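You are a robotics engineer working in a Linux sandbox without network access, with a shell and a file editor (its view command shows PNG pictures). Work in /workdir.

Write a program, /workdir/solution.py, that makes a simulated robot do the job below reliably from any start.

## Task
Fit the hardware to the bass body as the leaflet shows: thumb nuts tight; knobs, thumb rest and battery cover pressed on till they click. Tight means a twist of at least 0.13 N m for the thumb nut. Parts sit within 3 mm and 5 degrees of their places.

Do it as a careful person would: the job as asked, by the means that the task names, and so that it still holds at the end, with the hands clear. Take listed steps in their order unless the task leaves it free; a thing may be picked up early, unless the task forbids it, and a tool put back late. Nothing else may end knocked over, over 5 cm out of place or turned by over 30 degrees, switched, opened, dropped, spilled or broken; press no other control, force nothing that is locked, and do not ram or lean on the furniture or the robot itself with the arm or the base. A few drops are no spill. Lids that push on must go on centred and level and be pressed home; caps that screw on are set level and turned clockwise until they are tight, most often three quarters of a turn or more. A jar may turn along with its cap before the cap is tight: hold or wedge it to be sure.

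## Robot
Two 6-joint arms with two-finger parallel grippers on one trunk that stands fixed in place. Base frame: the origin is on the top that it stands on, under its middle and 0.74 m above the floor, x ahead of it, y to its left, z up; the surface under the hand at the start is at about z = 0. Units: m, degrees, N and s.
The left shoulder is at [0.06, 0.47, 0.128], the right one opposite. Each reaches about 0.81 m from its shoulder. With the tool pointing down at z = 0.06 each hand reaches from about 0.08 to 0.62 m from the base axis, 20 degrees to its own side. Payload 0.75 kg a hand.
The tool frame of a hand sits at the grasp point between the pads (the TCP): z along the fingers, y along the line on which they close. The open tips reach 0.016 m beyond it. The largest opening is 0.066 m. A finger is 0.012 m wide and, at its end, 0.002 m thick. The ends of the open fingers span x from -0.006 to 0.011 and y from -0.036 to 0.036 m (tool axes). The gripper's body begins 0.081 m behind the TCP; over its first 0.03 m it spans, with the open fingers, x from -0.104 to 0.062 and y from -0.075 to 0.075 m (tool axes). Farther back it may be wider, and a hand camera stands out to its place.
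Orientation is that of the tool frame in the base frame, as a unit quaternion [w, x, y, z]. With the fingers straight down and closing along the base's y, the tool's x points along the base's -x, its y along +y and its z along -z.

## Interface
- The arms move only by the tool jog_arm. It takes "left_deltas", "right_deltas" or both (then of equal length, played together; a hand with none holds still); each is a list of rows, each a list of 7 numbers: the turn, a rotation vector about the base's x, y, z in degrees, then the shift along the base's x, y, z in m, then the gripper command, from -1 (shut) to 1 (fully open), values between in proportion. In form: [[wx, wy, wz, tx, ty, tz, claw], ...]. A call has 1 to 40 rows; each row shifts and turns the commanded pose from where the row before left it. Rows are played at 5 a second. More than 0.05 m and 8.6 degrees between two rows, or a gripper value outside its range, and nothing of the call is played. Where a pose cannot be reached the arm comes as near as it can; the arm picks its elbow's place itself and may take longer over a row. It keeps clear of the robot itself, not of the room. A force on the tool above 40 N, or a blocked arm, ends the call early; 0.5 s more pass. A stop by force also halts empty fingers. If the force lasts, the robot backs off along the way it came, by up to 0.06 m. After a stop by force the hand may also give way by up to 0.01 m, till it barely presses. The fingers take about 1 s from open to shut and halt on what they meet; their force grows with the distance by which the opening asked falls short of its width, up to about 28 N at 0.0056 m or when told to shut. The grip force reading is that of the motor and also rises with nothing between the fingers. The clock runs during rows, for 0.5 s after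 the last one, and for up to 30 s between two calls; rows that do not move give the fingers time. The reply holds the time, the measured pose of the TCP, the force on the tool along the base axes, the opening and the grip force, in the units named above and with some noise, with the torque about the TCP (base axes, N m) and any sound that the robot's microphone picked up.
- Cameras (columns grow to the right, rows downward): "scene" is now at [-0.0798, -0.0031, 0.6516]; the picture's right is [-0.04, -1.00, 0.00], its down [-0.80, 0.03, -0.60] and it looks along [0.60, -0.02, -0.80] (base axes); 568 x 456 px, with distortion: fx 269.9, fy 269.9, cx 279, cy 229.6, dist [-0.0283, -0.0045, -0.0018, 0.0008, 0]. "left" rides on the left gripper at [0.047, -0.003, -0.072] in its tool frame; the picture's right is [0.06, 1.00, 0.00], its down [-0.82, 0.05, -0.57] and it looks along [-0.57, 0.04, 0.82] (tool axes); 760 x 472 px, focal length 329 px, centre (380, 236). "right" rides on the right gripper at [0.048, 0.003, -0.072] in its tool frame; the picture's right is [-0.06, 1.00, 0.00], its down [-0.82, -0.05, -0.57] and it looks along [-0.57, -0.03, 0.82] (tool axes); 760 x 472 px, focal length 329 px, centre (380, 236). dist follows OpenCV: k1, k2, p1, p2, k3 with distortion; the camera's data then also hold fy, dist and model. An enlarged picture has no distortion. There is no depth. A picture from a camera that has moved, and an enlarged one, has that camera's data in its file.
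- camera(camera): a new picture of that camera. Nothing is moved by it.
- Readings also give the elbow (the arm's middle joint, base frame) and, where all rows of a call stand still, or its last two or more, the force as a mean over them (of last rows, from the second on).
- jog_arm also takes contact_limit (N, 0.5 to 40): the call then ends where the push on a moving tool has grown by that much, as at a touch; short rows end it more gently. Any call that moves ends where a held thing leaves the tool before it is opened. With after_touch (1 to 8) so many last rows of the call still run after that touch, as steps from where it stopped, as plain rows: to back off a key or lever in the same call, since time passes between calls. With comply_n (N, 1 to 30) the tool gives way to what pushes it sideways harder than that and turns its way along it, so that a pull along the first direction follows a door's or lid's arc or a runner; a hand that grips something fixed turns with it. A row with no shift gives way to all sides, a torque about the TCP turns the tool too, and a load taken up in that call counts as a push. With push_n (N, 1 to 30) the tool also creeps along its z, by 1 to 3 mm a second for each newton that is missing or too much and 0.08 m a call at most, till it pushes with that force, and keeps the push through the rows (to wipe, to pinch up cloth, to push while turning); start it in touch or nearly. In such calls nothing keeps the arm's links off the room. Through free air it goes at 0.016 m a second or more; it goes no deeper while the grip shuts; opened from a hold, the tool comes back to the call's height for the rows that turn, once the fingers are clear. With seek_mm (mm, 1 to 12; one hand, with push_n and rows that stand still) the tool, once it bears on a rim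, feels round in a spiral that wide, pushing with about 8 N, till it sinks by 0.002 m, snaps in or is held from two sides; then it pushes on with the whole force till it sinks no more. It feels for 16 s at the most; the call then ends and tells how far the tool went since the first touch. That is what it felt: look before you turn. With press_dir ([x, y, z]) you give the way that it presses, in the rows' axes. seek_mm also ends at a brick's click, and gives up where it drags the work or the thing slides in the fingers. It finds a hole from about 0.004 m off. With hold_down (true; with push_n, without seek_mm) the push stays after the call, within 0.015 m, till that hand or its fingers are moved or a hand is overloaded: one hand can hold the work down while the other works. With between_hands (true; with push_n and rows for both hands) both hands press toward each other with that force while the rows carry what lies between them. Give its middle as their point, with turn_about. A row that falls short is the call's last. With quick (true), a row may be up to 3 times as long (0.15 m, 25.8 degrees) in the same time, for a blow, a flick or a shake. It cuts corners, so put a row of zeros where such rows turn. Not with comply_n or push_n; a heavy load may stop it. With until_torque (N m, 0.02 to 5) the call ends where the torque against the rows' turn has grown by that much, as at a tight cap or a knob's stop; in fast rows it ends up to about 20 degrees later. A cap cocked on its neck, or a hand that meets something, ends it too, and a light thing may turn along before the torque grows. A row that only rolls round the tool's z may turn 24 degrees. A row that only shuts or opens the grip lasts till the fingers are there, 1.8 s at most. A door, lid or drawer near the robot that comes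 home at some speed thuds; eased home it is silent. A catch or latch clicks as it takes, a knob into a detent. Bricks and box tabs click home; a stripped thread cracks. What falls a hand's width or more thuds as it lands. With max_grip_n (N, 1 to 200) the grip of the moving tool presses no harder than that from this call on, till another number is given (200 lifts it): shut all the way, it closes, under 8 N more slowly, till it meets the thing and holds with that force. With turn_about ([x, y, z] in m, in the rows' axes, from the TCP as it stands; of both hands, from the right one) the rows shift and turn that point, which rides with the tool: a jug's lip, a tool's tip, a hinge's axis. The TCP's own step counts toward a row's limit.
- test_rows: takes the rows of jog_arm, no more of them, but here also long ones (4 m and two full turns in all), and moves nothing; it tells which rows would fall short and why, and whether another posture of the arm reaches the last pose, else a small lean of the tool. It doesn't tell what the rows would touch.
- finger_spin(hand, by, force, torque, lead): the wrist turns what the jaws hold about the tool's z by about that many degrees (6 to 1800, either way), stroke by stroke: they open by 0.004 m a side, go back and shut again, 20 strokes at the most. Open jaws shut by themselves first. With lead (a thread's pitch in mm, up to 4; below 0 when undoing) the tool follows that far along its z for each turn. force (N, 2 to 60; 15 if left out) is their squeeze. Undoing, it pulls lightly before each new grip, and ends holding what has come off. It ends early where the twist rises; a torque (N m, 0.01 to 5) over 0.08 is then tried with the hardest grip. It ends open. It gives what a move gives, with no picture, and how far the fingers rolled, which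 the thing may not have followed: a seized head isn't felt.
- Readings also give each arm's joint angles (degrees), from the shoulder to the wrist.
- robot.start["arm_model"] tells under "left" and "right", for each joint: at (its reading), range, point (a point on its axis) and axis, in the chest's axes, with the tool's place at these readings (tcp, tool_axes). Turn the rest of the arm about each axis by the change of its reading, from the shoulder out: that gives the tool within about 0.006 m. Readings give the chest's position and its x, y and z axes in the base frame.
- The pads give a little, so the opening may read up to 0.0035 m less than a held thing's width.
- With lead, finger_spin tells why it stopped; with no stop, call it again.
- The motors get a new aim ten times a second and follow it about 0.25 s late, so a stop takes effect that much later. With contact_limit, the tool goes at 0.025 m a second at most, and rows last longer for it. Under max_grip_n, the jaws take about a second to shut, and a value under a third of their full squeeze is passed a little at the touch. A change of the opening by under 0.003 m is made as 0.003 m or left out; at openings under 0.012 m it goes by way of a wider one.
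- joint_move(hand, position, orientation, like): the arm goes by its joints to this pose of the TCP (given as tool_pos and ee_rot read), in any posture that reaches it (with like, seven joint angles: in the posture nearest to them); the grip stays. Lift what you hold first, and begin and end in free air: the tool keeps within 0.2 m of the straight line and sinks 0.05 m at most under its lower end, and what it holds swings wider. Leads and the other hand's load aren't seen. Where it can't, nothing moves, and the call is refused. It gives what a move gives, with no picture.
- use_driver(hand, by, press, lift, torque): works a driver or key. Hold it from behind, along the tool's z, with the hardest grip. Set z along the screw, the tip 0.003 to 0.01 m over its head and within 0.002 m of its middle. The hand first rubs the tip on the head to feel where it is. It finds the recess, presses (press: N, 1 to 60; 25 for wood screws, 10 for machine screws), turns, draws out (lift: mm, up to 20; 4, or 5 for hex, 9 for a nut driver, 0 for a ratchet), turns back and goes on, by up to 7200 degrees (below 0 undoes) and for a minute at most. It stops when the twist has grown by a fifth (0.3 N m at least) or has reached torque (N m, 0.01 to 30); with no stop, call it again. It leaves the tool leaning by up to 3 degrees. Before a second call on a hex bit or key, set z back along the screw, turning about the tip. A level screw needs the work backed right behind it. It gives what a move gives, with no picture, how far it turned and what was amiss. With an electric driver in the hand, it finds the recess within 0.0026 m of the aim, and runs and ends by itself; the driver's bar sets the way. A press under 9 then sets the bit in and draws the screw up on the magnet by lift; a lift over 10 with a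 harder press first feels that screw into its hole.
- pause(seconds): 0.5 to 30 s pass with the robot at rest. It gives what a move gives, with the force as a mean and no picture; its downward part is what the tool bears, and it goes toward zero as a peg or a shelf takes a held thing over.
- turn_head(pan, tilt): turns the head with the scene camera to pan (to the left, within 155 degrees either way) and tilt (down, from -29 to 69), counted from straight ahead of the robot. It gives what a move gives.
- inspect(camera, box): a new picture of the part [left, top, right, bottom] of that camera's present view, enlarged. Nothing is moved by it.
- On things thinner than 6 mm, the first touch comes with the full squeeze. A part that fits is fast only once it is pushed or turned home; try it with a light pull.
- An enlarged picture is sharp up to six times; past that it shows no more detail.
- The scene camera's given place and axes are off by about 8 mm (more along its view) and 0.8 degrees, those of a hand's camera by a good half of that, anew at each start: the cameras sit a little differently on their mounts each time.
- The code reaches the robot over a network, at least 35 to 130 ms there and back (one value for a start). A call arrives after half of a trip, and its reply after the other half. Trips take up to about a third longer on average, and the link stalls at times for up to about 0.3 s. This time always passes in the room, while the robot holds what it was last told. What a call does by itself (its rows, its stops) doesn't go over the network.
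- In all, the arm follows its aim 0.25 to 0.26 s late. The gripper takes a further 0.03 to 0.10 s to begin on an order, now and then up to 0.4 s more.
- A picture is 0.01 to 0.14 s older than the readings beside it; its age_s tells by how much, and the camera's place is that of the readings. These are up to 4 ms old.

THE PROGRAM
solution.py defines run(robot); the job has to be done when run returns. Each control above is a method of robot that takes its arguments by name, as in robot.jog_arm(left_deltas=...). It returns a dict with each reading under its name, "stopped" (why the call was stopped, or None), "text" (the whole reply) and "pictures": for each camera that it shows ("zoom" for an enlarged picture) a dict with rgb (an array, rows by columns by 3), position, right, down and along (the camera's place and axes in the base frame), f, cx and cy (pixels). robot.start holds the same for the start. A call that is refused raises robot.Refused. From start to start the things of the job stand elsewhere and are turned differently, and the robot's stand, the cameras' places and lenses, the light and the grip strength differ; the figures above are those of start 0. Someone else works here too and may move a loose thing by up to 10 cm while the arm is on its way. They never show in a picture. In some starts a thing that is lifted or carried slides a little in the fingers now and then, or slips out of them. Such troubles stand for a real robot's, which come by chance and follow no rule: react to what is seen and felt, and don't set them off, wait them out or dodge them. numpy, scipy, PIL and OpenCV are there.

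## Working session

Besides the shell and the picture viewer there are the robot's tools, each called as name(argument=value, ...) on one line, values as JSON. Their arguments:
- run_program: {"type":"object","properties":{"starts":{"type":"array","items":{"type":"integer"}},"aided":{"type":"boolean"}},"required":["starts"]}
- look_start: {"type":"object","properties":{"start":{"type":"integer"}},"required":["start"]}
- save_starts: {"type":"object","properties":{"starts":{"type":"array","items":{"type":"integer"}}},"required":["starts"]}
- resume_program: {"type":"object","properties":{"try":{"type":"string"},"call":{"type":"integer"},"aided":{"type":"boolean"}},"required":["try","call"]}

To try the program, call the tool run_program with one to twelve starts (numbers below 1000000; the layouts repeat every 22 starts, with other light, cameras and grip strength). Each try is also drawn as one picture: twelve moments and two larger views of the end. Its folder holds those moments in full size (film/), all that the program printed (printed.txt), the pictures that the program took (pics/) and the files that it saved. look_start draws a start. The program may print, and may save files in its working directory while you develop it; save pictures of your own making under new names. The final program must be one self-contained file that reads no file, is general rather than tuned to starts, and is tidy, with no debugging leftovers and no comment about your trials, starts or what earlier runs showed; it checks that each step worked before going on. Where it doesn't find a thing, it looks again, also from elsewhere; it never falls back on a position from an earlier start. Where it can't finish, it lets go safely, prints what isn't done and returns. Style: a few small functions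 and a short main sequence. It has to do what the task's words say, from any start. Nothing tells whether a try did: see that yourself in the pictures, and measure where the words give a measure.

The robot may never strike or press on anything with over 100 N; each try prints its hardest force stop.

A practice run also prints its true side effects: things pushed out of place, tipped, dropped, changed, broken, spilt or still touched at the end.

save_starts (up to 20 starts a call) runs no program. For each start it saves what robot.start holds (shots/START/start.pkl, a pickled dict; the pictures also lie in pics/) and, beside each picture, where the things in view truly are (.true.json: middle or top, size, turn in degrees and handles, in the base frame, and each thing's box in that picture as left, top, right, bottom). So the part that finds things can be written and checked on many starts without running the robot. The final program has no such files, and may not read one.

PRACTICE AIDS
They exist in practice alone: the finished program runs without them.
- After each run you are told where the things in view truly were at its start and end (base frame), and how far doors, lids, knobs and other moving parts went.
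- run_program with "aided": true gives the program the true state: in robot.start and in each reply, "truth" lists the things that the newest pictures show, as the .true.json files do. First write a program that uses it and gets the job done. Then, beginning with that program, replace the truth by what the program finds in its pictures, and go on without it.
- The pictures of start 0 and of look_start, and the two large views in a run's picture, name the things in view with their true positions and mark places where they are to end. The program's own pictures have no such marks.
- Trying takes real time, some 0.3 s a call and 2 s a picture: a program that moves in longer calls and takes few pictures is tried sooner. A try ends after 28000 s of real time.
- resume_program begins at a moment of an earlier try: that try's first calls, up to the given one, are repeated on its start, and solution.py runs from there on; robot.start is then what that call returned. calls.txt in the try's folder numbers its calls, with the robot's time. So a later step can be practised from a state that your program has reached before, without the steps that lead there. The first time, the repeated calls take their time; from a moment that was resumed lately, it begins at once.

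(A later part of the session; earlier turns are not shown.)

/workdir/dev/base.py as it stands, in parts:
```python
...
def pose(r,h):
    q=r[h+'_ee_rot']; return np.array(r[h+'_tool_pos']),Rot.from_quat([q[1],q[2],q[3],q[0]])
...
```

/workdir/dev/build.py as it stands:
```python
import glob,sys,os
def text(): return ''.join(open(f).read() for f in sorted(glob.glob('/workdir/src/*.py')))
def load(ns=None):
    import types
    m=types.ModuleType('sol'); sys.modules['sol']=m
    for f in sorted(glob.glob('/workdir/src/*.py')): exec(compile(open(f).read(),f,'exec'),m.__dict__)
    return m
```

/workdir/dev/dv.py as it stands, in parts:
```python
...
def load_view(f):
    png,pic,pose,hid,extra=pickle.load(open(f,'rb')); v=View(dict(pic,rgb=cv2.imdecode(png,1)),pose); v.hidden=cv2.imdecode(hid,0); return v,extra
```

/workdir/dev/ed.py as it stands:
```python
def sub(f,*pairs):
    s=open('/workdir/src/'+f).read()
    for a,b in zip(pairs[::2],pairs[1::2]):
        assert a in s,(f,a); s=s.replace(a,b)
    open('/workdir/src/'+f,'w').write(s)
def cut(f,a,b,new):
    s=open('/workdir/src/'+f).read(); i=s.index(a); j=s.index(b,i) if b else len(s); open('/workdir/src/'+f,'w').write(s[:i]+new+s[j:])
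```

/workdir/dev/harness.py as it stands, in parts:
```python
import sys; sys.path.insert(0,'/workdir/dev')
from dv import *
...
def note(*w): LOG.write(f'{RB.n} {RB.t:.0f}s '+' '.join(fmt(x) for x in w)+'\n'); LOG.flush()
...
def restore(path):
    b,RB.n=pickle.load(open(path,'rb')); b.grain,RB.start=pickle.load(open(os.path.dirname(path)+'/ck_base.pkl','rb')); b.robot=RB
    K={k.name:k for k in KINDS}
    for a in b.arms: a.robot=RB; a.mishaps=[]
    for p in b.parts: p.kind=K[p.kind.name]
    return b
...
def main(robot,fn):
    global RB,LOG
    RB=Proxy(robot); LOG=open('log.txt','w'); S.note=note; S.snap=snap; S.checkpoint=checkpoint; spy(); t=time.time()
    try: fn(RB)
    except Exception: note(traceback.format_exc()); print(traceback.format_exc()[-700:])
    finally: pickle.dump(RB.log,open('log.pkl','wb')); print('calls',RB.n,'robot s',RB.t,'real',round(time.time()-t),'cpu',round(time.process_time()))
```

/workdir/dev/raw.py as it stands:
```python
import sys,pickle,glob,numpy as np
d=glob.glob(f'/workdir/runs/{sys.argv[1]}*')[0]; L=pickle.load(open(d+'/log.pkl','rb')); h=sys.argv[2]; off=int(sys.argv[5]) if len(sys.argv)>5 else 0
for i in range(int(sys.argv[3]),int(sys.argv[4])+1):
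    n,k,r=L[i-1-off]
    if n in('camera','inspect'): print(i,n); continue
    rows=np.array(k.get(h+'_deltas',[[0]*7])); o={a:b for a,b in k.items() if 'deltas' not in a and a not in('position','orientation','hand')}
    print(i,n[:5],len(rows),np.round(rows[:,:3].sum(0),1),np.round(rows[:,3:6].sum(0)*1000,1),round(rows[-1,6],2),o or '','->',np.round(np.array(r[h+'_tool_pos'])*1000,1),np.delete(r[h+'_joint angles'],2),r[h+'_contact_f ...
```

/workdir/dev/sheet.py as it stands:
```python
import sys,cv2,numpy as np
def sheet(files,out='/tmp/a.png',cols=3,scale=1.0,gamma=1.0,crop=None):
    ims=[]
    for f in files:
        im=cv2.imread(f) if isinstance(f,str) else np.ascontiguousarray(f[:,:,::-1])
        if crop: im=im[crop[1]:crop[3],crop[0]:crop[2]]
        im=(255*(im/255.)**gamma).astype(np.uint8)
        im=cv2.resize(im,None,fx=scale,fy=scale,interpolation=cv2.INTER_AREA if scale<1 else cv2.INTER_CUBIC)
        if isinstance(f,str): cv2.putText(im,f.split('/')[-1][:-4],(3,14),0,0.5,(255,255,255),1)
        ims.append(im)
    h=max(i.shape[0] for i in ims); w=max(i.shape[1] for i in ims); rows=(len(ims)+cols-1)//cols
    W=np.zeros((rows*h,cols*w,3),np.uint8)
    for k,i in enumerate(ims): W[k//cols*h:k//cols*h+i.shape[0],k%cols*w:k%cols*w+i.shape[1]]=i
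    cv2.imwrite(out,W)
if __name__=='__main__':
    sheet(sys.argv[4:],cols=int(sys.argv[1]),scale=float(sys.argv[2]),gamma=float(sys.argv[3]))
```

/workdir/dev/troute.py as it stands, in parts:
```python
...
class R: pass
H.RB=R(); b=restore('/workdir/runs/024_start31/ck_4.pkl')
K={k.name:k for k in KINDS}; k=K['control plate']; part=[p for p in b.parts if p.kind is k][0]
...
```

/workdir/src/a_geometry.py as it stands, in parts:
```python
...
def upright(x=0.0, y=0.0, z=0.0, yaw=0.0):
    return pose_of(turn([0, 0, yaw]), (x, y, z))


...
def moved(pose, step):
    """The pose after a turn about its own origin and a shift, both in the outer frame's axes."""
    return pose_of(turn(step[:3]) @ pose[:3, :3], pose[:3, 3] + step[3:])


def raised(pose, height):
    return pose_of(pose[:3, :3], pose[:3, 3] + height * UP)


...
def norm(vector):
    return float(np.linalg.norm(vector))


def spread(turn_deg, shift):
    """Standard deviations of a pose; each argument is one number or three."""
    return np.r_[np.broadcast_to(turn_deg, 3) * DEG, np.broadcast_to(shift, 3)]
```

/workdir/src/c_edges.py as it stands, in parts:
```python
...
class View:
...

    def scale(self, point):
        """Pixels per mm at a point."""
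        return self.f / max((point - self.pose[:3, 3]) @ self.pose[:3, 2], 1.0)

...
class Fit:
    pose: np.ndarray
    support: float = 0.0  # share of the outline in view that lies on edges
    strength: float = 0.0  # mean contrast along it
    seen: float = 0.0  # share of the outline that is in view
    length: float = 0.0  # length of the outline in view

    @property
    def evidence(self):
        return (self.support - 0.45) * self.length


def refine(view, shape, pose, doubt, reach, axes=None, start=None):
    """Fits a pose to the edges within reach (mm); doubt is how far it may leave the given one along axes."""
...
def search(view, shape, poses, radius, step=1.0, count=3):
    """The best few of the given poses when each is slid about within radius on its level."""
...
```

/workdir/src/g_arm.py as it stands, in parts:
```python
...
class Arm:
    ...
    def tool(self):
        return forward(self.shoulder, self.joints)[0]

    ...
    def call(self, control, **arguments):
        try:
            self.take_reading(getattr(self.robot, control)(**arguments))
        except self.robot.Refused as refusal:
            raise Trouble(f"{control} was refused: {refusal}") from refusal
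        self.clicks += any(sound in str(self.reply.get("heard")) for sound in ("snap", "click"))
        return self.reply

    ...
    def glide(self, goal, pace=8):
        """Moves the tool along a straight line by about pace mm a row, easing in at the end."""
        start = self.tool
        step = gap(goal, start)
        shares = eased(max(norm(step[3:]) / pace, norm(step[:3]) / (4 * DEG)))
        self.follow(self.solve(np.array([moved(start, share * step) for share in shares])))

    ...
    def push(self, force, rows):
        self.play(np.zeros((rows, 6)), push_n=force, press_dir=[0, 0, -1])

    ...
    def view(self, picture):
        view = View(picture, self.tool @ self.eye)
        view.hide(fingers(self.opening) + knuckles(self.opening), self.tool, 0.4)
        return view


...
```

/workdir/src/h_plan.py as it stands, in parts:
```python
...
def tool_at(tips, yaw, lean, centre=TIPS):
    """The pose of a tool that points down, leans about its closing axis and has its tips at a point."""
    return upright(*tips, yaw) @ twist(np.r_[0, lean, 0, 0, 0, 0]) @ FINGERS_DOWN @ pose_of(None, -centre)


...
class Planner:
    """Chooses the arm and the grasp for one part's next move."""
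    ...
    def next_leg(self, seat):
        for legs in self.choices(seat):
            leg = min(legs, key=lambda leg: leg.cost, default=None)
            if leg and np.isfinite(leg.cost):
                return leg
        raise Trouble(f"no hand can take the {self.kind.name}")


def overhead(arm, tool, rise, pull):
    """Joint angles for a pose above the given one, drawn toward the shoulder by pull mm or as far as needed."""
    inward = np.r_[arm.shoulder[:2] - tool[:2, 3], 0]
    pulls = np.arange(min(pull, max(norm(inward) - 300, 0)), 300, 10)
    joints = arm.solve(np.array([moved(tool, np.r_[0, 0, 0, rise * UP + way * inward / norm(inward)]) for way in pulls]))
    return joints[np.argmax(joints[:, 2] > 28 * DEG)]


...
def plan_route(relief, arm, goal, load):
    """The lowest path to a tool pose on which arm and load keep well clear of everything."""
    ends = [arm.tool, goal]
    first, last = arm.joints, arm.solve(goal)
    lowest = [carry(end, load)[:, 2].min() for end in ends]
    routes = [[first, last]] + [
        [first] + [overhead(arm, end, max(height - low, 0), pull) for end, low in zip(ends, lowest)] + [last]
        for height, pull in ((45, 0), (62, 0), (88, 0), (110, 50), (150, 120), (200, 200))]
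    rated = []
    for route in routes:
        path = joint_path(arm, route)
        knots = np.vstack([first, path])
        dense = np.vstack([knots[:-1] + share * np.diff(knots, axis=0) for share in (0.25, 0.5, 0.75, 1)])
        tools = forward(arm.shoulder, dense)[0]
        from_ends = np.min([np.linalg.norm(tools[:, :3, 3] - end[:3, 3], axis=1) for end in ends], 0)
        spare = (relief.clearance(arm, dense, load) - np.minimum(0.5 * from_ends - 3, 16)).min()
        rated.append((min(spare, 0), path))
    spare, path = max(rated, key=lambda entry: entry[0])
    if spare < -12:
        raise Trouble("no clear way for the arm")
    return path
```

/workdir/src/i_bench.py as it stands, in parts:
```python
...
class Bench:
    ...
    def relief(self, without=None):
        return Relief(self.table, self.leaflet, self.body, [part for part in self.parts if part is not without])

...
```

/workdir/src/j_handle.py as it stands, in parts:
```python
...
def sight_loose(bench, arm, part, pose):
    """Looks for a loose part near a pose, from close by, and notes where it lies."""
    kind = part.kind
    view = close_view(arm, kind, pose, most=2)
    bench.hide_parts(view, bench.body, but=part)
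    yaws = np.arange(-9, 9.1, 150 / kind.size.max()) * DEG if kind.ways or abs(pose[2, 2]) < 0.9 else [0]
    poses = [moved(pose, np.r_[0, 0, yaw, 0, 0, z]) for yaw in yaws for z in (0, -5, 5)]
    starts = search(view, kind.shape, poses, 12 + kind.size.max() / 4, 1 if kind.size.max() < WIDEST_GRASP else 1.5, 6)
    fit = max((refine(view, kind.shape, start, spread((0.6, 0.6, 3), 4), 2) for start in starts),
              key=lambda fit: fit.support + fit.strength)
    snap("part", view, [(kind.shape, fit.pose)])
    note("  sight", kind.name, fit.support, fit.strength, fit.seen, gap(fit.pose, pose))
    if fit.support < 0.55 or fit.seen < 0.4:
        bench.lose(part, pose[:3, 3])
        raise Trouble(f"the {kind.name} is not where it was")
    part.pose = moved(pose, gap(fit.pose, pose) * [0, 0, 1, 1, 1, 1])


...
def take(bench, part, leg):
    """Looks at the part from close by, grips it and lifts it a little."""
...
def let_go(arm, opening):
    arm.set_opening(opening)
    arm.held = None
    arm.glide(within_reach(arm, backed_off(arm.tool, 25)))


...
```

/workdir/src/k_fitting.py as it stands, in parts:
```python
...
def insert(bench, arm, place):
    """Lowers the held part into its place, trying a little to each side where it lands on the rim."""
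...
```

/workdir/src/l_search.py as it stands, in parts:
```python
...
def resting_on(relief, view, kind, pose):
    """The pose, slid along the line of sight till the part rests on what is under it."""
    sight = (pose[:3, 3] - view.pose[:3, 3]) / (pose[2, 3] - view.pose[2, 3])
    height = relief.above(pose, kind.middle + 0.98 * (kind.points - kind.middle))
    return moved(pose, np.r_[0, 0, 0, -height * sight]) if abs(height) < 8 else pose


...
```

View /tmp/a.png

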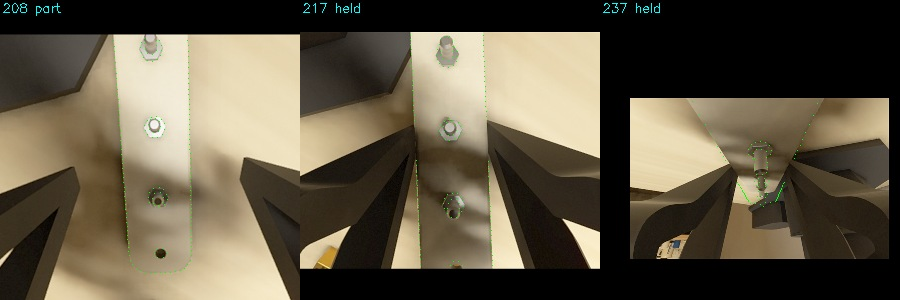

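```bash
cd /workdir; python3 dev/raw.py 024_start31 right 211 220;  python3 dev/raw.py 024_start31 right 231 241; python3 - <<'E'
import sys; sys.path.insert(0,'dev')
from dv import *
from sheet import sheet
sheet([load_view(f'runs/024_start31/view_{n}_held.pkl')[0].rgb for n in ('0217','0237')],cols=2,scale=0.75,gamma=0.7)
L=pickle.load(open('runs/024_start31/log.pkl','rb'))
for i in (207,216,228,236):
    print(i+1,[{k:v for k,v in t.items() if k in('centre','yaw','tilt','foot_top_z')} for t in L[i][2].get('truth',[]) if 'control' in t['name']])
E
```

```text
211 jog_a 9 [0.1 0.1 0.1] [ -6.2  -3.3 -15.9] 0.57  -> [  98.5 -300.7   21.3] [ 62.3  -5.8 144.5  14.9  59.8  22.8] [0.6, 1.0, 4.0] 0.0518 
212 jog_a 1 [0. 0. 0.] [0. 0. 0.] -1.0 {'max_grip_n': 200} -> [  98.  -301.2   20.9] [ 62.4  -5.8 144.7  14.9  59.7  22.8] [2.4, 0.3, 7.9] 0.0372 
213 jog_a 9 [ 1.5 -1.   0.1] [ 2.9  4.4 17.9] -1.0  -> [  97.6 -302.8   29.6] [ 62.6  -7.8 144.4  14.4  61.8  23.7] [-0.2, -1.0, -7.4] 0.0372 
214 pause 1 [0 0 0] [0 0 0] 0 {'seconds': 1} -> [  97.8 -302.3   29.9] [ 62.6  -7.8 144.3  14.4  61.8  23.7] [0.1, 1.1, -6.7] 0.0372 
215 jog_a 10 [0.1 0.1 0.1] [-0.7 -0.4 20.5] -1.0  -> [  96.9 -300.3   50.5] [ 62.6 -11.3 142.5  14.3  66.8  25.4] [-3.2, 4.2, -8.8] 0.0372 
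216 jog_a 2 [-1.7  1.1  0.6] [ -0.2  -5.9 -11.4] -1.0  -> [ 100.2 -301.9   46.2] [ 61.9 -10.3 142.6  13.8  66.2  23.4] [-0.3, 0.1, 2.3] 0.0372 
217 camera
218 jog_a 10 [-6.3  8.5  0.5] [ -0.9   0.8 -23.8] -1.0  -> [  98.9 -302.5   22.3] [ 59.1   1.9 139.6  16.5  68.1  18. ] [0.7, 1.2, 2.6] 0.0372 
219 jog_a 10 [ 0.  -0.  -0.2] [0.8 0.8 0.7] -1.0  -> [ 100.2 -300.8   22.3] [ 58.8   2.2 139.2  16.7  68.3  17.8] [0.0, 0.8, 1.8] 0.0372 
220 jog_a 6 [0. 0. 0.] [0. 0. 0.] -1.0 {'push_n': 3, 'press_dir': [0, 0, -1]} -> [ 100.2 -301.6   18.8] [ 58.8   2.7 139.5  16.7  67.4  17.7] [1.2, 1.2, 2.3] 0.0372 
231 jog_a 8 [-0.1  0.2 -0.1] [ -5.6  -2.9 -13. ] 0.57  -> [  93.7 -303.8   23.3] [  63.3   -6.9  145.3   14.9   60.1 -156.4] [-0.2, 0.6, 3.3] 0.0524 
232 jog_a 1 [0. 0. 0.] [0. 0. 0.] -1.0 {'max_grip_n': 200} -> [  93.4 -304.2   23. ] [  63.3   -6.9  145.4   14.9   60.  -156.4] [1.9, 1.5, 6.3] 0.0372 
233 jog_a 9 [ 1.5 -0.9  0.1] [ 2.8  4.4 17.8] -1.0  -> [  93.8 -305.1   34.3] [  63.2   -9.3  144.7   14.4   62.9 -155.6] [-0.7, -0.3, -6.4] 0.0372 
234 pause 1 [0 0 0] [0 0 0] 0 {'seconds': 1} -> [  94.  -304.7   34.7] [  63.2   -9.3  144.6   14.4   62.9 -155.6] [0.4, 0.3, -5.8] 0.0372 
235 jog_a 10 [0.1 0.1 0.1] [-0.7 -0.5 20.4] -1.0  -> [  92.8 -302.9   54.6] [  63.3  -12.4  142.6   14.3   68.  -154. ] [-3.1, 3.2, -10.2] 0.0372 
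236 jog_a 2 [-1.5  0.8  0.5] [ -0.5  -6.4 -14.4] -1.0  -> [  95.1 -306.5   48.4] [  62.6  -11.7  143.5   13.9   66.6 -155.8] [-0.6, 1.3, 2.9] 0.0372 
237 camera
238 jog_a 25 [0. 0. 0.] [0. 0. 0.] -1.0 {'push_n': 3, 'press_dir': [0, 0, -1]} -> [  96.  -307.2   36.5] [  62.5   -9.6  144.5   14.    63.6 -156.5] [1.1, 0.4, 2.6] 0.0372 
239 jog_a 1 [0. 0. 0.] [0. 0. 0.] 0.43  -> [  95.7 -307.1   36. ] [  62.6   -9.5  144.5   14.    63.5 -156.5] [0.3, 0.1, 3.5] 0.0474 
240 jog_a 7 [ 1.6 -0.8 -0.1] [10.4  9.8 29.1] 0.43  -> [ 101.6 -301.3   57.8] [  61.8  -11.6  141.2   13.4   69.2 -156. ] [-0.4, 0.6, -5.7] 0.0474 
241 jog_a 40 [ -19.9  -17.6 -181.7] [ 202.5 -130.2  194. ] 0.43  -> [ 308.8 -426.4  246.7] [  7.5 -19.8 106.8   3.   93.5 -19.8] [1.5, 0.2, -3.6] 0.0474 
208 [{'centre': [0.098, -0.317, 0.016], 'yaw': -146.0, 'tilt': 0, 'foot_top_z': [0.0, 0.033]}]
217 [{'centre': [0.1, -0.317, 0.041], 'yaw': -146.0, 'tilt': 11, 'foot_top_z': [0.008, 0.073]}]
229 [{'centre': [0.099, -0.317, 0.016], 'yaw': -146.0, 'tilt': 0, 'foot_top_z': [0.0, 0.033]}]
237 [{'centre': [0.1, -0.319, 0.041], 'yaw': -146.0, 'tilt': 13, 'foot_top_z': [0.005, 0.076]}]
```

View /tmp/a.png

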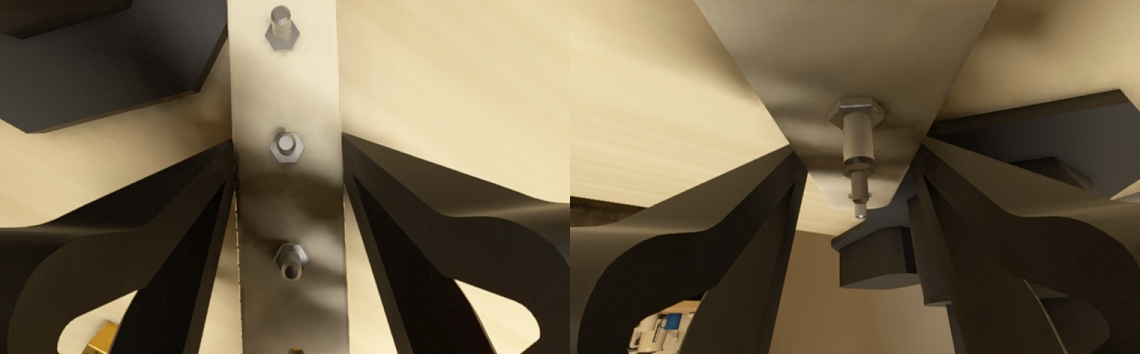

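```bash
cd /workdir; python3 - <<'E'
import re,glob,pickle,numpy as np
for d in sorted(glob.glob('runs/02[24]*')):
    k=None; L=pickle.load(open(d+'/log.pkl','rb'))
    for l in open(d+'/log.txt'):
        if 'LEG' in l: k=re.search(r'LEG (.*) (left|right) \S+ (\S+)',l).groups(); first=True
        if '  held' in l and k[0] in('control plate','bridge plate','pickup') and first:
            first=False; v=re.findall(r'\[([^\]]*)\]',l); 
            if k[0]=='control plate' or abs(float(v[2].split()[1]))>1: print(d[-7:],l.split()[0],k,l.split()[3:6],v[2],'|',v[3])
E
ls runs/*/pics 2>/dev/null | head -3
```

```text
_start0 224 ('control plate', 'right', '0.00') ['0.68', '0.68', '0.64'] -0.06  0.28  0.16 |  0.26  0.1  -0.77
start29 187 ('control plate', 'right', '0.00') ['0.68', '0.69', '0.61'] -0.31 -0.09 -0.04 | -0.12  0.09  0.38
start29 203 ('control plate', 'left', '0.00') ['0.73', '0.74', '0.57'] -0.09 -0.1   0.12 | -0.15  0.03  0.78
start24 196 ('control plate', 'right', '0.00') ['0.67', '0.67', '0.61'] -0.13  0.12 -0.01 | -0.    0.17  0.76
start26 189 ('control plate', 'right', '8.00') ['0.65', '0.66', '0.59']  0.1  -0.    0.01 |  0.63 -0.17 -0.54
start31 217 ('control plate', 'right', '24.00') ['0.30', '0.71', '0.67']  -0.6  -10.67   0.4  | -2.58  0.24 -0.46
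start31 237 ('control plate', 'right', '24.00') ['0.19', '0.29', '0.48'] 0.67 6.44 0.01 | -2.12  0.2  -3.4 
runs/002_start0/pics:
000_left.json
000_left.png
```

```bash
cd /workdir; cat > solution.py <<'E'
import sys; sys.path.insert(0,'/workdir/dev')
import harness as H
from harness import *
def tr(rb,a,tag):
    rb.camera(camera=a.hand); note(tag,[(t['centre'],t['yaw'],t['tilt'],t['foot_top_z']) for t in rb.truth if 'control' in t['name']],a.opening)
def exp(rb):
    b=restore('/workdir/runs/024_start31/ck_4.pkl'); k=[k for k in KINDS if k.name=='control plate'][0]; part=[p for p in b.parts if p.kind is k][0]
    leg=Planner(b.relief(part),b.arms,part).next_leg(b.body@k.places[0]); a=leg.arm; g0=leg.grasp
    sign=np.sign(g0.tool[0,2])
    for lean,tips,off in ((24,11,0),(24,6,0),(24,3,0),(16,11,20),(16,5,20),(8,5,45),(0,5,60)):
        for s in (1,-1):
            t=tool_at((s*off,0,tips),0,-sign*lean*DEG)
            if off==0 or norm((leg.start@t)[:2,3]-a.shoulder[:2])>norm(leg.start[:2,3]-a.shoulder[:2])+off/5+lean/4: break
        leg.grasp=replace(g0,tool=t); leg.start=part.pose if abs(gap(part.pose,leg.start)[2])<1 else part.pose@upright(yaw=np.pi)
        note('TRY',lean,tips,off,t[:3,2],g0.tool[:3,2])
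        S.take(b,part,leg); tr(rb,a,'lift')
        a.glide(raised(a.tool,20),4); tr(rb,a,'up'); a.call('pause',seconds=5); tr(rb,a,'wait')
        a.glide(raised(a.tool,-24),4); a.push(3,8); S.let_go(a,52); tr(rb,a,'down')
def run(robot): H.main(robot,exp)
E
cd dev; python3 - <<'E'
from ed import *
sub('j_handle.py','''    fit = max((refine(view, kind.shape, start, spread((0.6, 0.6, 3), 4), 2) for start in starts),
              key=lambda fit: fit.support + fit.strength)
''','''    fits = [refine(view, kind.shape, start, spread((0.6, 0.6, 3), 4), 2) for start in starts]
    best = max(fits, key=lambda fit: fit.quality).pose
    fits += [refine(view, kind.shape, view.slid(best, rise), spread((0.6, 0.6, 3), (4, 4, 1)), 2) for rise in (-6, -3, 3, 6)]
    fit = max(fits, key=lambda fit: fit.quality)
''','''    if fit.support < 0.55 or fit.seen < 0.4:''','''    if fit.support < 0.55 or (fit.seen < 0.4 and fit.length < 150):''')
sub('c_edges.py','''    def scale(self, point):''','''    def slid(self, pose, rise):
        """The pose, slid along the line of sight till it is so much higher."""
        return moved(pose, np.r_[0, 0, 0, rise * (pose[:3, 3] - self.pose[:3, 3]) / (pose[2, 3] - self.pose[2, 3])])

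    def scale(self, point):''','''    @property
    def evidence(self):''','''    @property
    def quality(self):
        return self.support + self.strength

    @property
    def evidence(self):''')
sub('k_fitting.py','key=lambda fit: fit.support + fit.strength','key=lambda fit: fit.quality')
sub('l_search.py','''    sight = (pose[:3, 3] - view.pose[:3, 3]) / (pose[2, 3] - view.pose[2, 3])
''','','''moved(pose, np.r_[0, 0, 0, -height * sight])''','view.slid(pose, -height)')
sub('h_plan.py','''drawn toward the shoulder by pull mm or as far as needed."""''','''drawn toward an easy reach by pull mm or as far as needed."""''',
'np.arange(min(pull, max(norm(inward) - 300, 0)), 300, 10)','np.arange(np.clip(norm(inward) - 300, -pull, pull), 300, 10)',
'((45, 0), (62, 0), (88, 0), (110, 50), (150, 120), (200, 200))]','((45, 0), (62, 0), (88, 0), (45, 40), (62, 60), (110, 50), (88, 100), (150, 120), (200, 200))]')
E
cat /workdir/src/e_body.py | sed -n 60,160p
```

```text
def find_body(view):
    """The bare body's pose, from its pockets."""
    guess = guess_body(view)
    poses = [guess @ upright(z=z, yaw=yaw * DEG) for yaw in np.arange(-4, 4.1) for z in (-15, 0, 15)]
    fits = [refine(view, BODY, pose, spread(1, 10), 3) for pose in search(view, BODY, poses, 20, 2, 4)]
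    return max(fits, key=lambda fit: fit.support)


def levelled(camera, body):
    """The camera's and the body's poses, moved together so that the body lies level on the table."""
    level = upright(*body[:2, 3], BODY_TOP, yaw_of(body))
    return level @ inverse(body) @ camera, level


class Grain:
    """The wood grain of the body's top, by which any camera that sees it can be placed."""
    CORNER, SPAN = np.array([-190.0, -180.0]), np.array([470, 350])
    COARSE, FINE = 1.2, 0.4

    def __init__(self, view, body):
        self.maps = {}
        for cell in (self.COARSE, self.FINE):
            top = np.zeros((self.SPAN / cell).astype(int)[::-1], np.uint8)
            paint(top, BODY_RIM, self.CORNER, cell, 1)
            for patch in BODY_SLOPES:
                paint(top, patch, self.CORNER, cell, 0)
            top = cv2.distanceTransform(top, cv2.DIST_L2, 3) * cell > 8
            view.hide(STUDS + [rim for rim, _ in POCKETS], body, 2)
            self.maps[cell] = self.figure(view, body, cell, top)

    def figure(self, view, body, cell, top=True):
        """The fine detail of the top as the view shows it, and where it is valid."""
        image = cv2.GaussianBlur(view.rgb[..., :2].mean(2, np.float32), (0, 0),
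                                 np.clip(0.4 * cell * view.f / norm(view.pose[2, 3] - BODY_TOP), 0.3, 3))
        grey, valid = flatten(view, np.log(image + 10), body, self.CORNER, tuple((self.SPAN / cell).astype(int)), cell)
        valid = (valid & top).astype(np.float32)
        near, wide = (cv2.GaussianBlur(grey * valid, (0, 0), width / cell)
                      / (cv2.GaussianBlur(valid, (0, 0), width / cell) + 1e-6) for width in (0.4, 3))
        return (near - wide) * valid, valid

    def match(self, view, body, cell, half, reach):
        """Points of the top and the pixels at which the view shows them."""
        known, known_valid = self.maps[cell]
        seen, seen_valid = self.figure(view, body, cell, known_valid > 0 if reach < 10 else True)
        whole = cv2.blur(known_valid * seen_valid, (2 * half + 1,) * 2) > (0.97 if reach < 10 else 0.75)
        edge, pairs = half + reach, []
        places = np.argwhere(whole[edge:-edge:half, edge:-edge:half]) * half + edge
        places = places[::len(places) // 500 + 1]
        for y, x in places:
            scores = cv2.matchTemplate(seen[y - edge:y + edge + 1, x - edge:x + edge + 1],
                                       known[y - half:y + half + 1, x - half:x + half + 1], cv2.TM_CCOEFF_NORMED)
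            _, best, _, (i, j) = cv2.minMaxLoc(scores)
            if best > 0.55 and 0 < i < 2 * reach and 0 < j < 2 * reach:
                pairs.append((x, y, *(np.array([x + i, y + j]) - reach + summit(scores[j - 1:j + 2, i - 1:i + 2]))))
        pairs = np.array(pairs, float).reshape(-1, 2, 2)
        if len(pairs) >= 8:
            _, agree = cv2.findHomography(pairs[:, 0], pairs[:, 1], cv2.RANSAC, 2.0 if cell > 1 else 1.0)
            pairs = pairs[(agree.ravel() > 0) & (agree.sum() > 0.2 * len(places) or reach > 9)]
        points = np.insert(pairs * cell + self.CORNER, 2, 0, axis=2)
        return points[:, 0], view.project(carry(body, points[:, 1]))

    def search(self, view, body, reach=40):
        """The body's pose, slid and turned on its level, at which its grain agrees best with the view."""
        known, _ = self.maps[self.COARSE]
        known, edge, results = np.clip(known, -0.04, 0.04), int(reach / self.COARSE), []
        for yaw in np.arange(-8, 8.1) * DEG:
            seen, valid = self.figure(view, body @ upright(yaw=yaw), self.COARSE)
            seen = np.clip(seen, -0.04, 0.04)
            shared, power = (cv2.matchTemplate(np.pad(image, edge), pattern, cv2.TM_CCORR)
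                             for image, pattern in ((seen, known), (valid, known ** 2)))
            _, score, _, place = cv2.minMaxLoc(shared / np.sqrt(np.maximum(power, 0) + 0.2))
            results.append((score, yaw, *(np.array(place) - edge) * self.COARSE))
        _, yaw, x, y = max(results)
        return body @ upright(yaw=yaw) @ upright(x, y)

    def place_camera(self, view, body, doubt, rough=False):
        """Corrects the view's pose against the body; returns how many patches of grain agree."""
        stages = [(self.COARSE, 12, 30), (self.COARSE, 10, 6)] * rough + [(self.FINE, 10, 9), (self.FINE, 10, 4)]
        given = view.pose
        for stage in stages:
            points, pixels = self.match(view, body, *stage)
            if len(points) < 8:
                view.pose = given
                return 0
            points = carry(body, points)
            noise = 0.2 * stage[0] / self.FINE * view.scale(points.mean(0)) * max(1, np.sqrt(len(points) / 30))

            def misses(step):
                view.pose = moved(given, step * doubt)
                return np.r_[(view.project(points) - pixels).ravel() / noise, step]

            misses(optimize.least_squares(misses, gap(view.pose, given) / doubt, loss="soft_l1").x)
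        return len(points)


def summit(values):
    """Where the paraboloid through 3 x 3 values peaks, from their middle."""
    slope = np.array([values[1, 2] - values[1, 0], values[2, 1] - values[0, 1]]) / 2
    skew = (values[2, 2] + values[0, 0] - values[0, 2] - values[2, 0]) / 4
    bend = np.array([[values[1, ::2].sum(), skew], [skew, values[::2, 1].sum()]]) - np.eye(2) * 2.00001 * values[1, 1]
    return np.clip(-np.linalg.solve(bend, slope), -1, 1)
```

resume_program(try="024_start31", call=205, aided=true)

```text
start 31: the program ran to its end; ended at 547 s after 52 calls; force stops 0; side effects: none; picture: runs/025_start31/film.png
truly, at the start (base frame, m): bass body middle [0.325, 0.047, 0.028], turned -89.0 degrees; pickup middle [0.343, 0.385, 0.014], turned -8.0 degrees; pickup middle [0.066, 0.27, 0.014], turned -56.0 degrees; preamp module middle [0.58, 0.269, 0.009], turned 172.0 degrees; block battery middle [0.474, 0.331, 0.009], turned 18.0 degrees; bridge plate middle [0.346, -0.236, 0.006], turned -91.0 degrees; saddle middle [0.077, -0.15, 0.009], turned -2.0 degrees; saddle middle [0.213, -0.255, 0.009], turned -21.0 degrees; saddle middle [0.264, -0.348, 0.009], turned -3.0 degrees; saddle middle [0.505, -0.248, 0.009], turned 146.0 degrees; control plate middle [0.098, -0.317, 0.016], turned -146.0 degrees; battery cover middle [0.48, 0.4, 0.006], turned -19.0 degrees; thumb rest middle [0.332, 0.491, 0.008], turned -30.0 degrees; dome knob middle [0.247, 0.387, 0.009], turned -24.0 degrees; dome knob middle [0.405, 0.528, 0.009], turned -110.0 degrees; dome knob middle [0.235, 0.517, 0.009], turned 164.0 degrees
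truly, at the end (base frame, m): bass body middle [0.325, 0.047, 0.028], turned -89.0 degrees; pickup middle [0.329, 0.08, 0.04], turned 91.0 degrees; pickup middle [0.331, -0.005, 0.04], turned 91.0 degrees; preamp module middle [0.23, -0.045, 0.017], turned -88.0 degrees; block battery middle [0.428, -0.017, 0.027], turned -89.0 degrees; bridge plate middle [0.346, -0.236, 0.006], turned -91.0 degrees; saddle middle [0.077, -0.15, 0.009], turned -2.0 degrees; saddle middle [0.213, -0.255, 0.009], turned -21.0 degrees; saddle middle [0.505, -0.248, 0.009], turned 146.0 degrees; control plate middle [0.095, -0.313, 0.016], turned -146.0 degrees; battery cover middle [0.48, 0.4, 0.006], turned -19.0 degrees; thumb rest middle [0.332, 0.491, 0.008], turned -30.0 degrees; dome knob middle [0.247, 0.387, 0.009], turned -24.0 degrees; dome knob middle [0.405, 0.528, 0.009], turned -110.0 degrees; dome knob middle [0.235, 0.517, 0.009], turned 164.0 degrees; thumb nut middle [0.599, -0.282, 0.008], turned 81.0 degrees
Traceback (most recent call last):
  File "/workdir/dev/harness.py", line 64, in main
    try: fn(RB)
         ~~^^^^
  File "solution.py", line 16, in exp
    S.take(b,part,leg); tr(rb,a,'lift')
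    ~~~~~~^^^^^^^^^^^^
  File "/workdir/src/j_handle.py", line 70, in take
    bench.travel(arm, backed_off(tool, over_top + 25))
    ~~~~~~~~~~~~^^^^^^^^^^^^^^^^^^^^^^^^^^^^^^^^^^^^^^
  File "/workdir/src/i_bench.py", line 43, in travel
    arm.follow(plan_route(relief, arm, goal, load))
               ~~~~~~~~~~^^^^^^^^^^^^^^^^^^^^^^^^^
  File "/workdir/src/h_plan.py", line 296, in plan_route
    raise Trouble("no clear way for the arm")
sol.Trouble: no clear way for the arm

calls 257 robot s 547.2 real 86 cpu 8
```

```bash
cd /workdir; cut -c1-150 runs/025_start31/log.txt | grep -v -E "settle|sight|  down"; sed -n 1,58p src/e_body.py
```

```text
205 0s TRY 24 11 0 [-0.41  0.   -0.91] [-0.41  0.   -0.91]
212 467s   grip 37.20 37.80 29.60 [-0.11 -0.   -0.1 ] [ 0.32 -1.32 -0.6 ]
214 470s lift [([0.097, -0.318, 0.025], -146.0, 0, [0.008, 0.041])] 37.20
216 472s up [([0.097, -0.318, 0.044], -147.0, 12, [0.01, 0.078])] 37.20
218 478s wait [([0.098, -0.317, 0.045], -147.0, 13, [0.01, 0.08])] 37.20
223 486s down [([0.099, -0.316, 0.016], -147.0, 0, [0.0, 0.033])] 52.40
223 486s TRY 24 6 0 [-0.41  0.   -0.91] [-0.41  0.   -0.91]
229 498s   grip 37.20 37.80 29.90 [ 0.16 -0.    0.12] [-0.24 -1.05  0.55]
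231 500s lift [([0.097, -0.317, 0.028], -147.0, 0, [0.012, 0.045])] 37.20
233 503s up [([0.097, -0.318, 0.048], -147.0, 16, [0.008, 0.088])] 37.20
235 508s wait [([0.098, -0.317, 0.049], -147.0, 17, [0.009, 0.089])] 37.20
240 517s down [([0.098, -0.316, 0.016], -147.0, 0, [0.0, 0.033])] 52.10
240 517s TRY 24 3 0 [-0.41  0.   -0.91] [-0.41  0.   -0.91]
246 528s   grip 37.20 37.80 30.40 [-0.1   0.09  0.13] [ 2.17 -1.52 -1.09]
248 531s lift [([0.097, -0.316, 0.026], -148.0, 0, [0.01, 0.043])] 37.20
250 533s up [([0.096, -0.317, 0.046], -148.0, 14, [0.01, 0.083])] 37.20
252 539s wait [([0.097, -0.316, 0.047], -148.0, 15, [0.009, 0.086])] 37.20
257 547s down [([0.095, -0.313, 0.016], -146.0, 0, [0.0, 0.033])] 52.10
257 547s TRY 16 11 20 [-0.28  0.   -0.96] [-0.41  0.   -0.91]
257 547s Traceback (most recent call last):
  File "/workdir/dev/harness.py", line 64, in main
    try: fn(RB)
         ~~^^^^
  File "solution.py", line 16, in exp
    S.take(b,part,leg); tr(rb,a,'lift')
    ~~~~~~^^^^^^^^^^^^
  File "/workdir/src/j_handle.py", line 70, in take
    bench.travel(arm, backed_off(tool, over_top + 25))
    ~~~~~~~~~~~~^^^^^^^^^^^^^^^^^^^^^^^^^^^^^^^^^^^^^^
  File "/workdir/src/i_bench.py", line 43, in travel
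    arm.follow(plan_route(relief, arm, goal, load))
               ~~~~~~~~~~^^^^^^^^^^^^^^^^^^^^^^^^^
  File "/workdir/src/h_plan.py", line 296, in plan_route
    raise Trouble("no clear way for the arm")
sol.Trouble: no clear way for the arm



# ---------------------------------------------------------------- finding the body

def join_tiles(tiles, pose):
    """One view made of overlapping enlarged pictures from one camera, their exposures matched."""
    f = max(tile["f"] for tile in tiles)
    boxes = [np.r_[-tile["cx"], -tile["cy"], tile["rgb"].shape[1] - tile["cx"], tile["rgb"].shape[0] - tile["cy"]]
             * f / tile["f"] for tile in tiles]
    low, high = np.min(boxes, 0)[:2], np.max(boxes, 0)[2:]
    size = tuple((high - low).astype(int))
    total, weight = np.zeros(size[::-1] + (3,), np.float32), np.full(size[::-1] + (1,), 1e-6, np.float32)
    for tile, box in zip(tiles, boxes):
        warp = np.c_[np.eye(2) * f / tile["f"], box[:2] - low]
        rgb = cv2.warpAffine(tile["rgb"].astype(np.float32), warp, size, flags=cv2.INTER_CUBIC)
        inner = np.pad(np.ones(np.subtract(tile["rgb"].shape[:2], 6), np.uint8), 3)
        share = cv2.warpAffine(cv2.distanceTransform(inner, cv2.DIST_L1, 3), warp, size)[..., None]
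        both = ((share > 1) & (weight > 1))[..., 0]
        if both.any():
            rgb *= (total[both] / weight[both]).mean(0) / rgb[both].mean(0)
        total += rgb * share
        weight += share
    view = View({"rgb": np.clip(total / weight, 0, 255).astype(np.uint8), "f": f, "cx": -low[0], "cy": -low[1]}, pose)
    view.hidden[weight[..., 0] < 1] = 1
    return view


def flatten(view, image, frame, corner, size, cell):
    """The image resampled on the plane z = 0 of a frame; columns go along its x and rows along its y."""
    lens = np.array([[view.f, 0, view.centre[0]], [0, view.f, view.centre[1]], [0, 0, 1]])
    cells = np.array([[cell, 0, corner[0]], [0, cell, corner[1]], [0, 0, 0], [0, 0, 1]])
    warp = lens @ (inverse(view.pose) @ frame)[:3] @ cells
    flat = cv2.warpPerspective(image, warp, size, flags=cv2.INTER_LINEAR | cv2.WARP_INVERSE_MAP)
    shown = cv2.warpPerspective(1 - view.hidden, warp, size, flags=cv2.INTER_NEAREST | cv2.WARP_INVERSE_MAP)
    ahead = warp[2, 0] * np.arange(size[0]) + warp[2, 1] * np.arange(size[1])[:, None] + warp[2, 2] > 10
    return flat, (shown > 0) & ahead


def paint(image, points, corner, cell, value):
    cv2.fillPoly(image, [np.rint((points[:, :2] - corner) / cell * 8).astype(np.int32)], value, shift=3)


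def guess_body(view):
    """The body's rough pose, from its amber colour and its outline."""
    corner, cell = np.array([0, -450]), 4
    flat, _ = flatten(view, view.smooth, upright(z=BODY_TOP), corner, (175, 225), cell)
    amber = np.log((flat[..., 0] + 10) / (flat[..., 2] + 10))
    amber = np.clip(amber - np.median(amber), 0, 0.4)
    rim = np.c_[BODY_RIM, np.zeros(len(BODY_RIM))]
    guesses = []
    for yaw in np.arange(0, 360, 3) * DEG:
        stamp = np.zeros((141, 141), np.float32)
        paint(stamp, carry(upright(yaw=yaw), rim), -70 * cell, cell, 1)
        stamp -= 0.7 * cv2.dilate(stamp, np.ones((13, 13)))
        _, score, _, place = cv2.minMaxLoc(cv2.filter2D(amber, -1, stamp, borderType=cv2.BORDER_CONSTANT))
        guesses.append((score, *(corner + cell * np.array(place)), BODY_TOP, yaw))
    return upright(*max(guesses)[1:])
```

```bash
cd /workdir; ls runs/025_start31/pics | head -30 | tr '\n' ' '; python3 - <<'E'
import sys; sys.path.insert(0,'dev')
from dv import *
from sheet import sheet
v=load_view('runs/024_start31/view_0237_held.pkl')[0]; w=load_view('runs/024_start31/view_0229_part.pkl')[0]
sheet([v.rgb[120:440,250:700],w.rgb[120:440,250:700]],cols=2,scale=1.2,gamma=0.5)
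E
```

```text
240_left.json 240_left.png 244_right.json 244_right.png 250_right.json 250_right.png 252_right.json 252_right.png 255_right.json 255_right.png 260_right.json 260_right.png 262_right.json 262_right.png 268_right.json 268_right.png 270_right.json 270_right.png 273_right.json 273_right.png 278_right.json 278_right.png 280_right.json 280_right.png 286_right.json 286_right.png 288_right.json 288_right.png 291_right.json 291_right.png 
```

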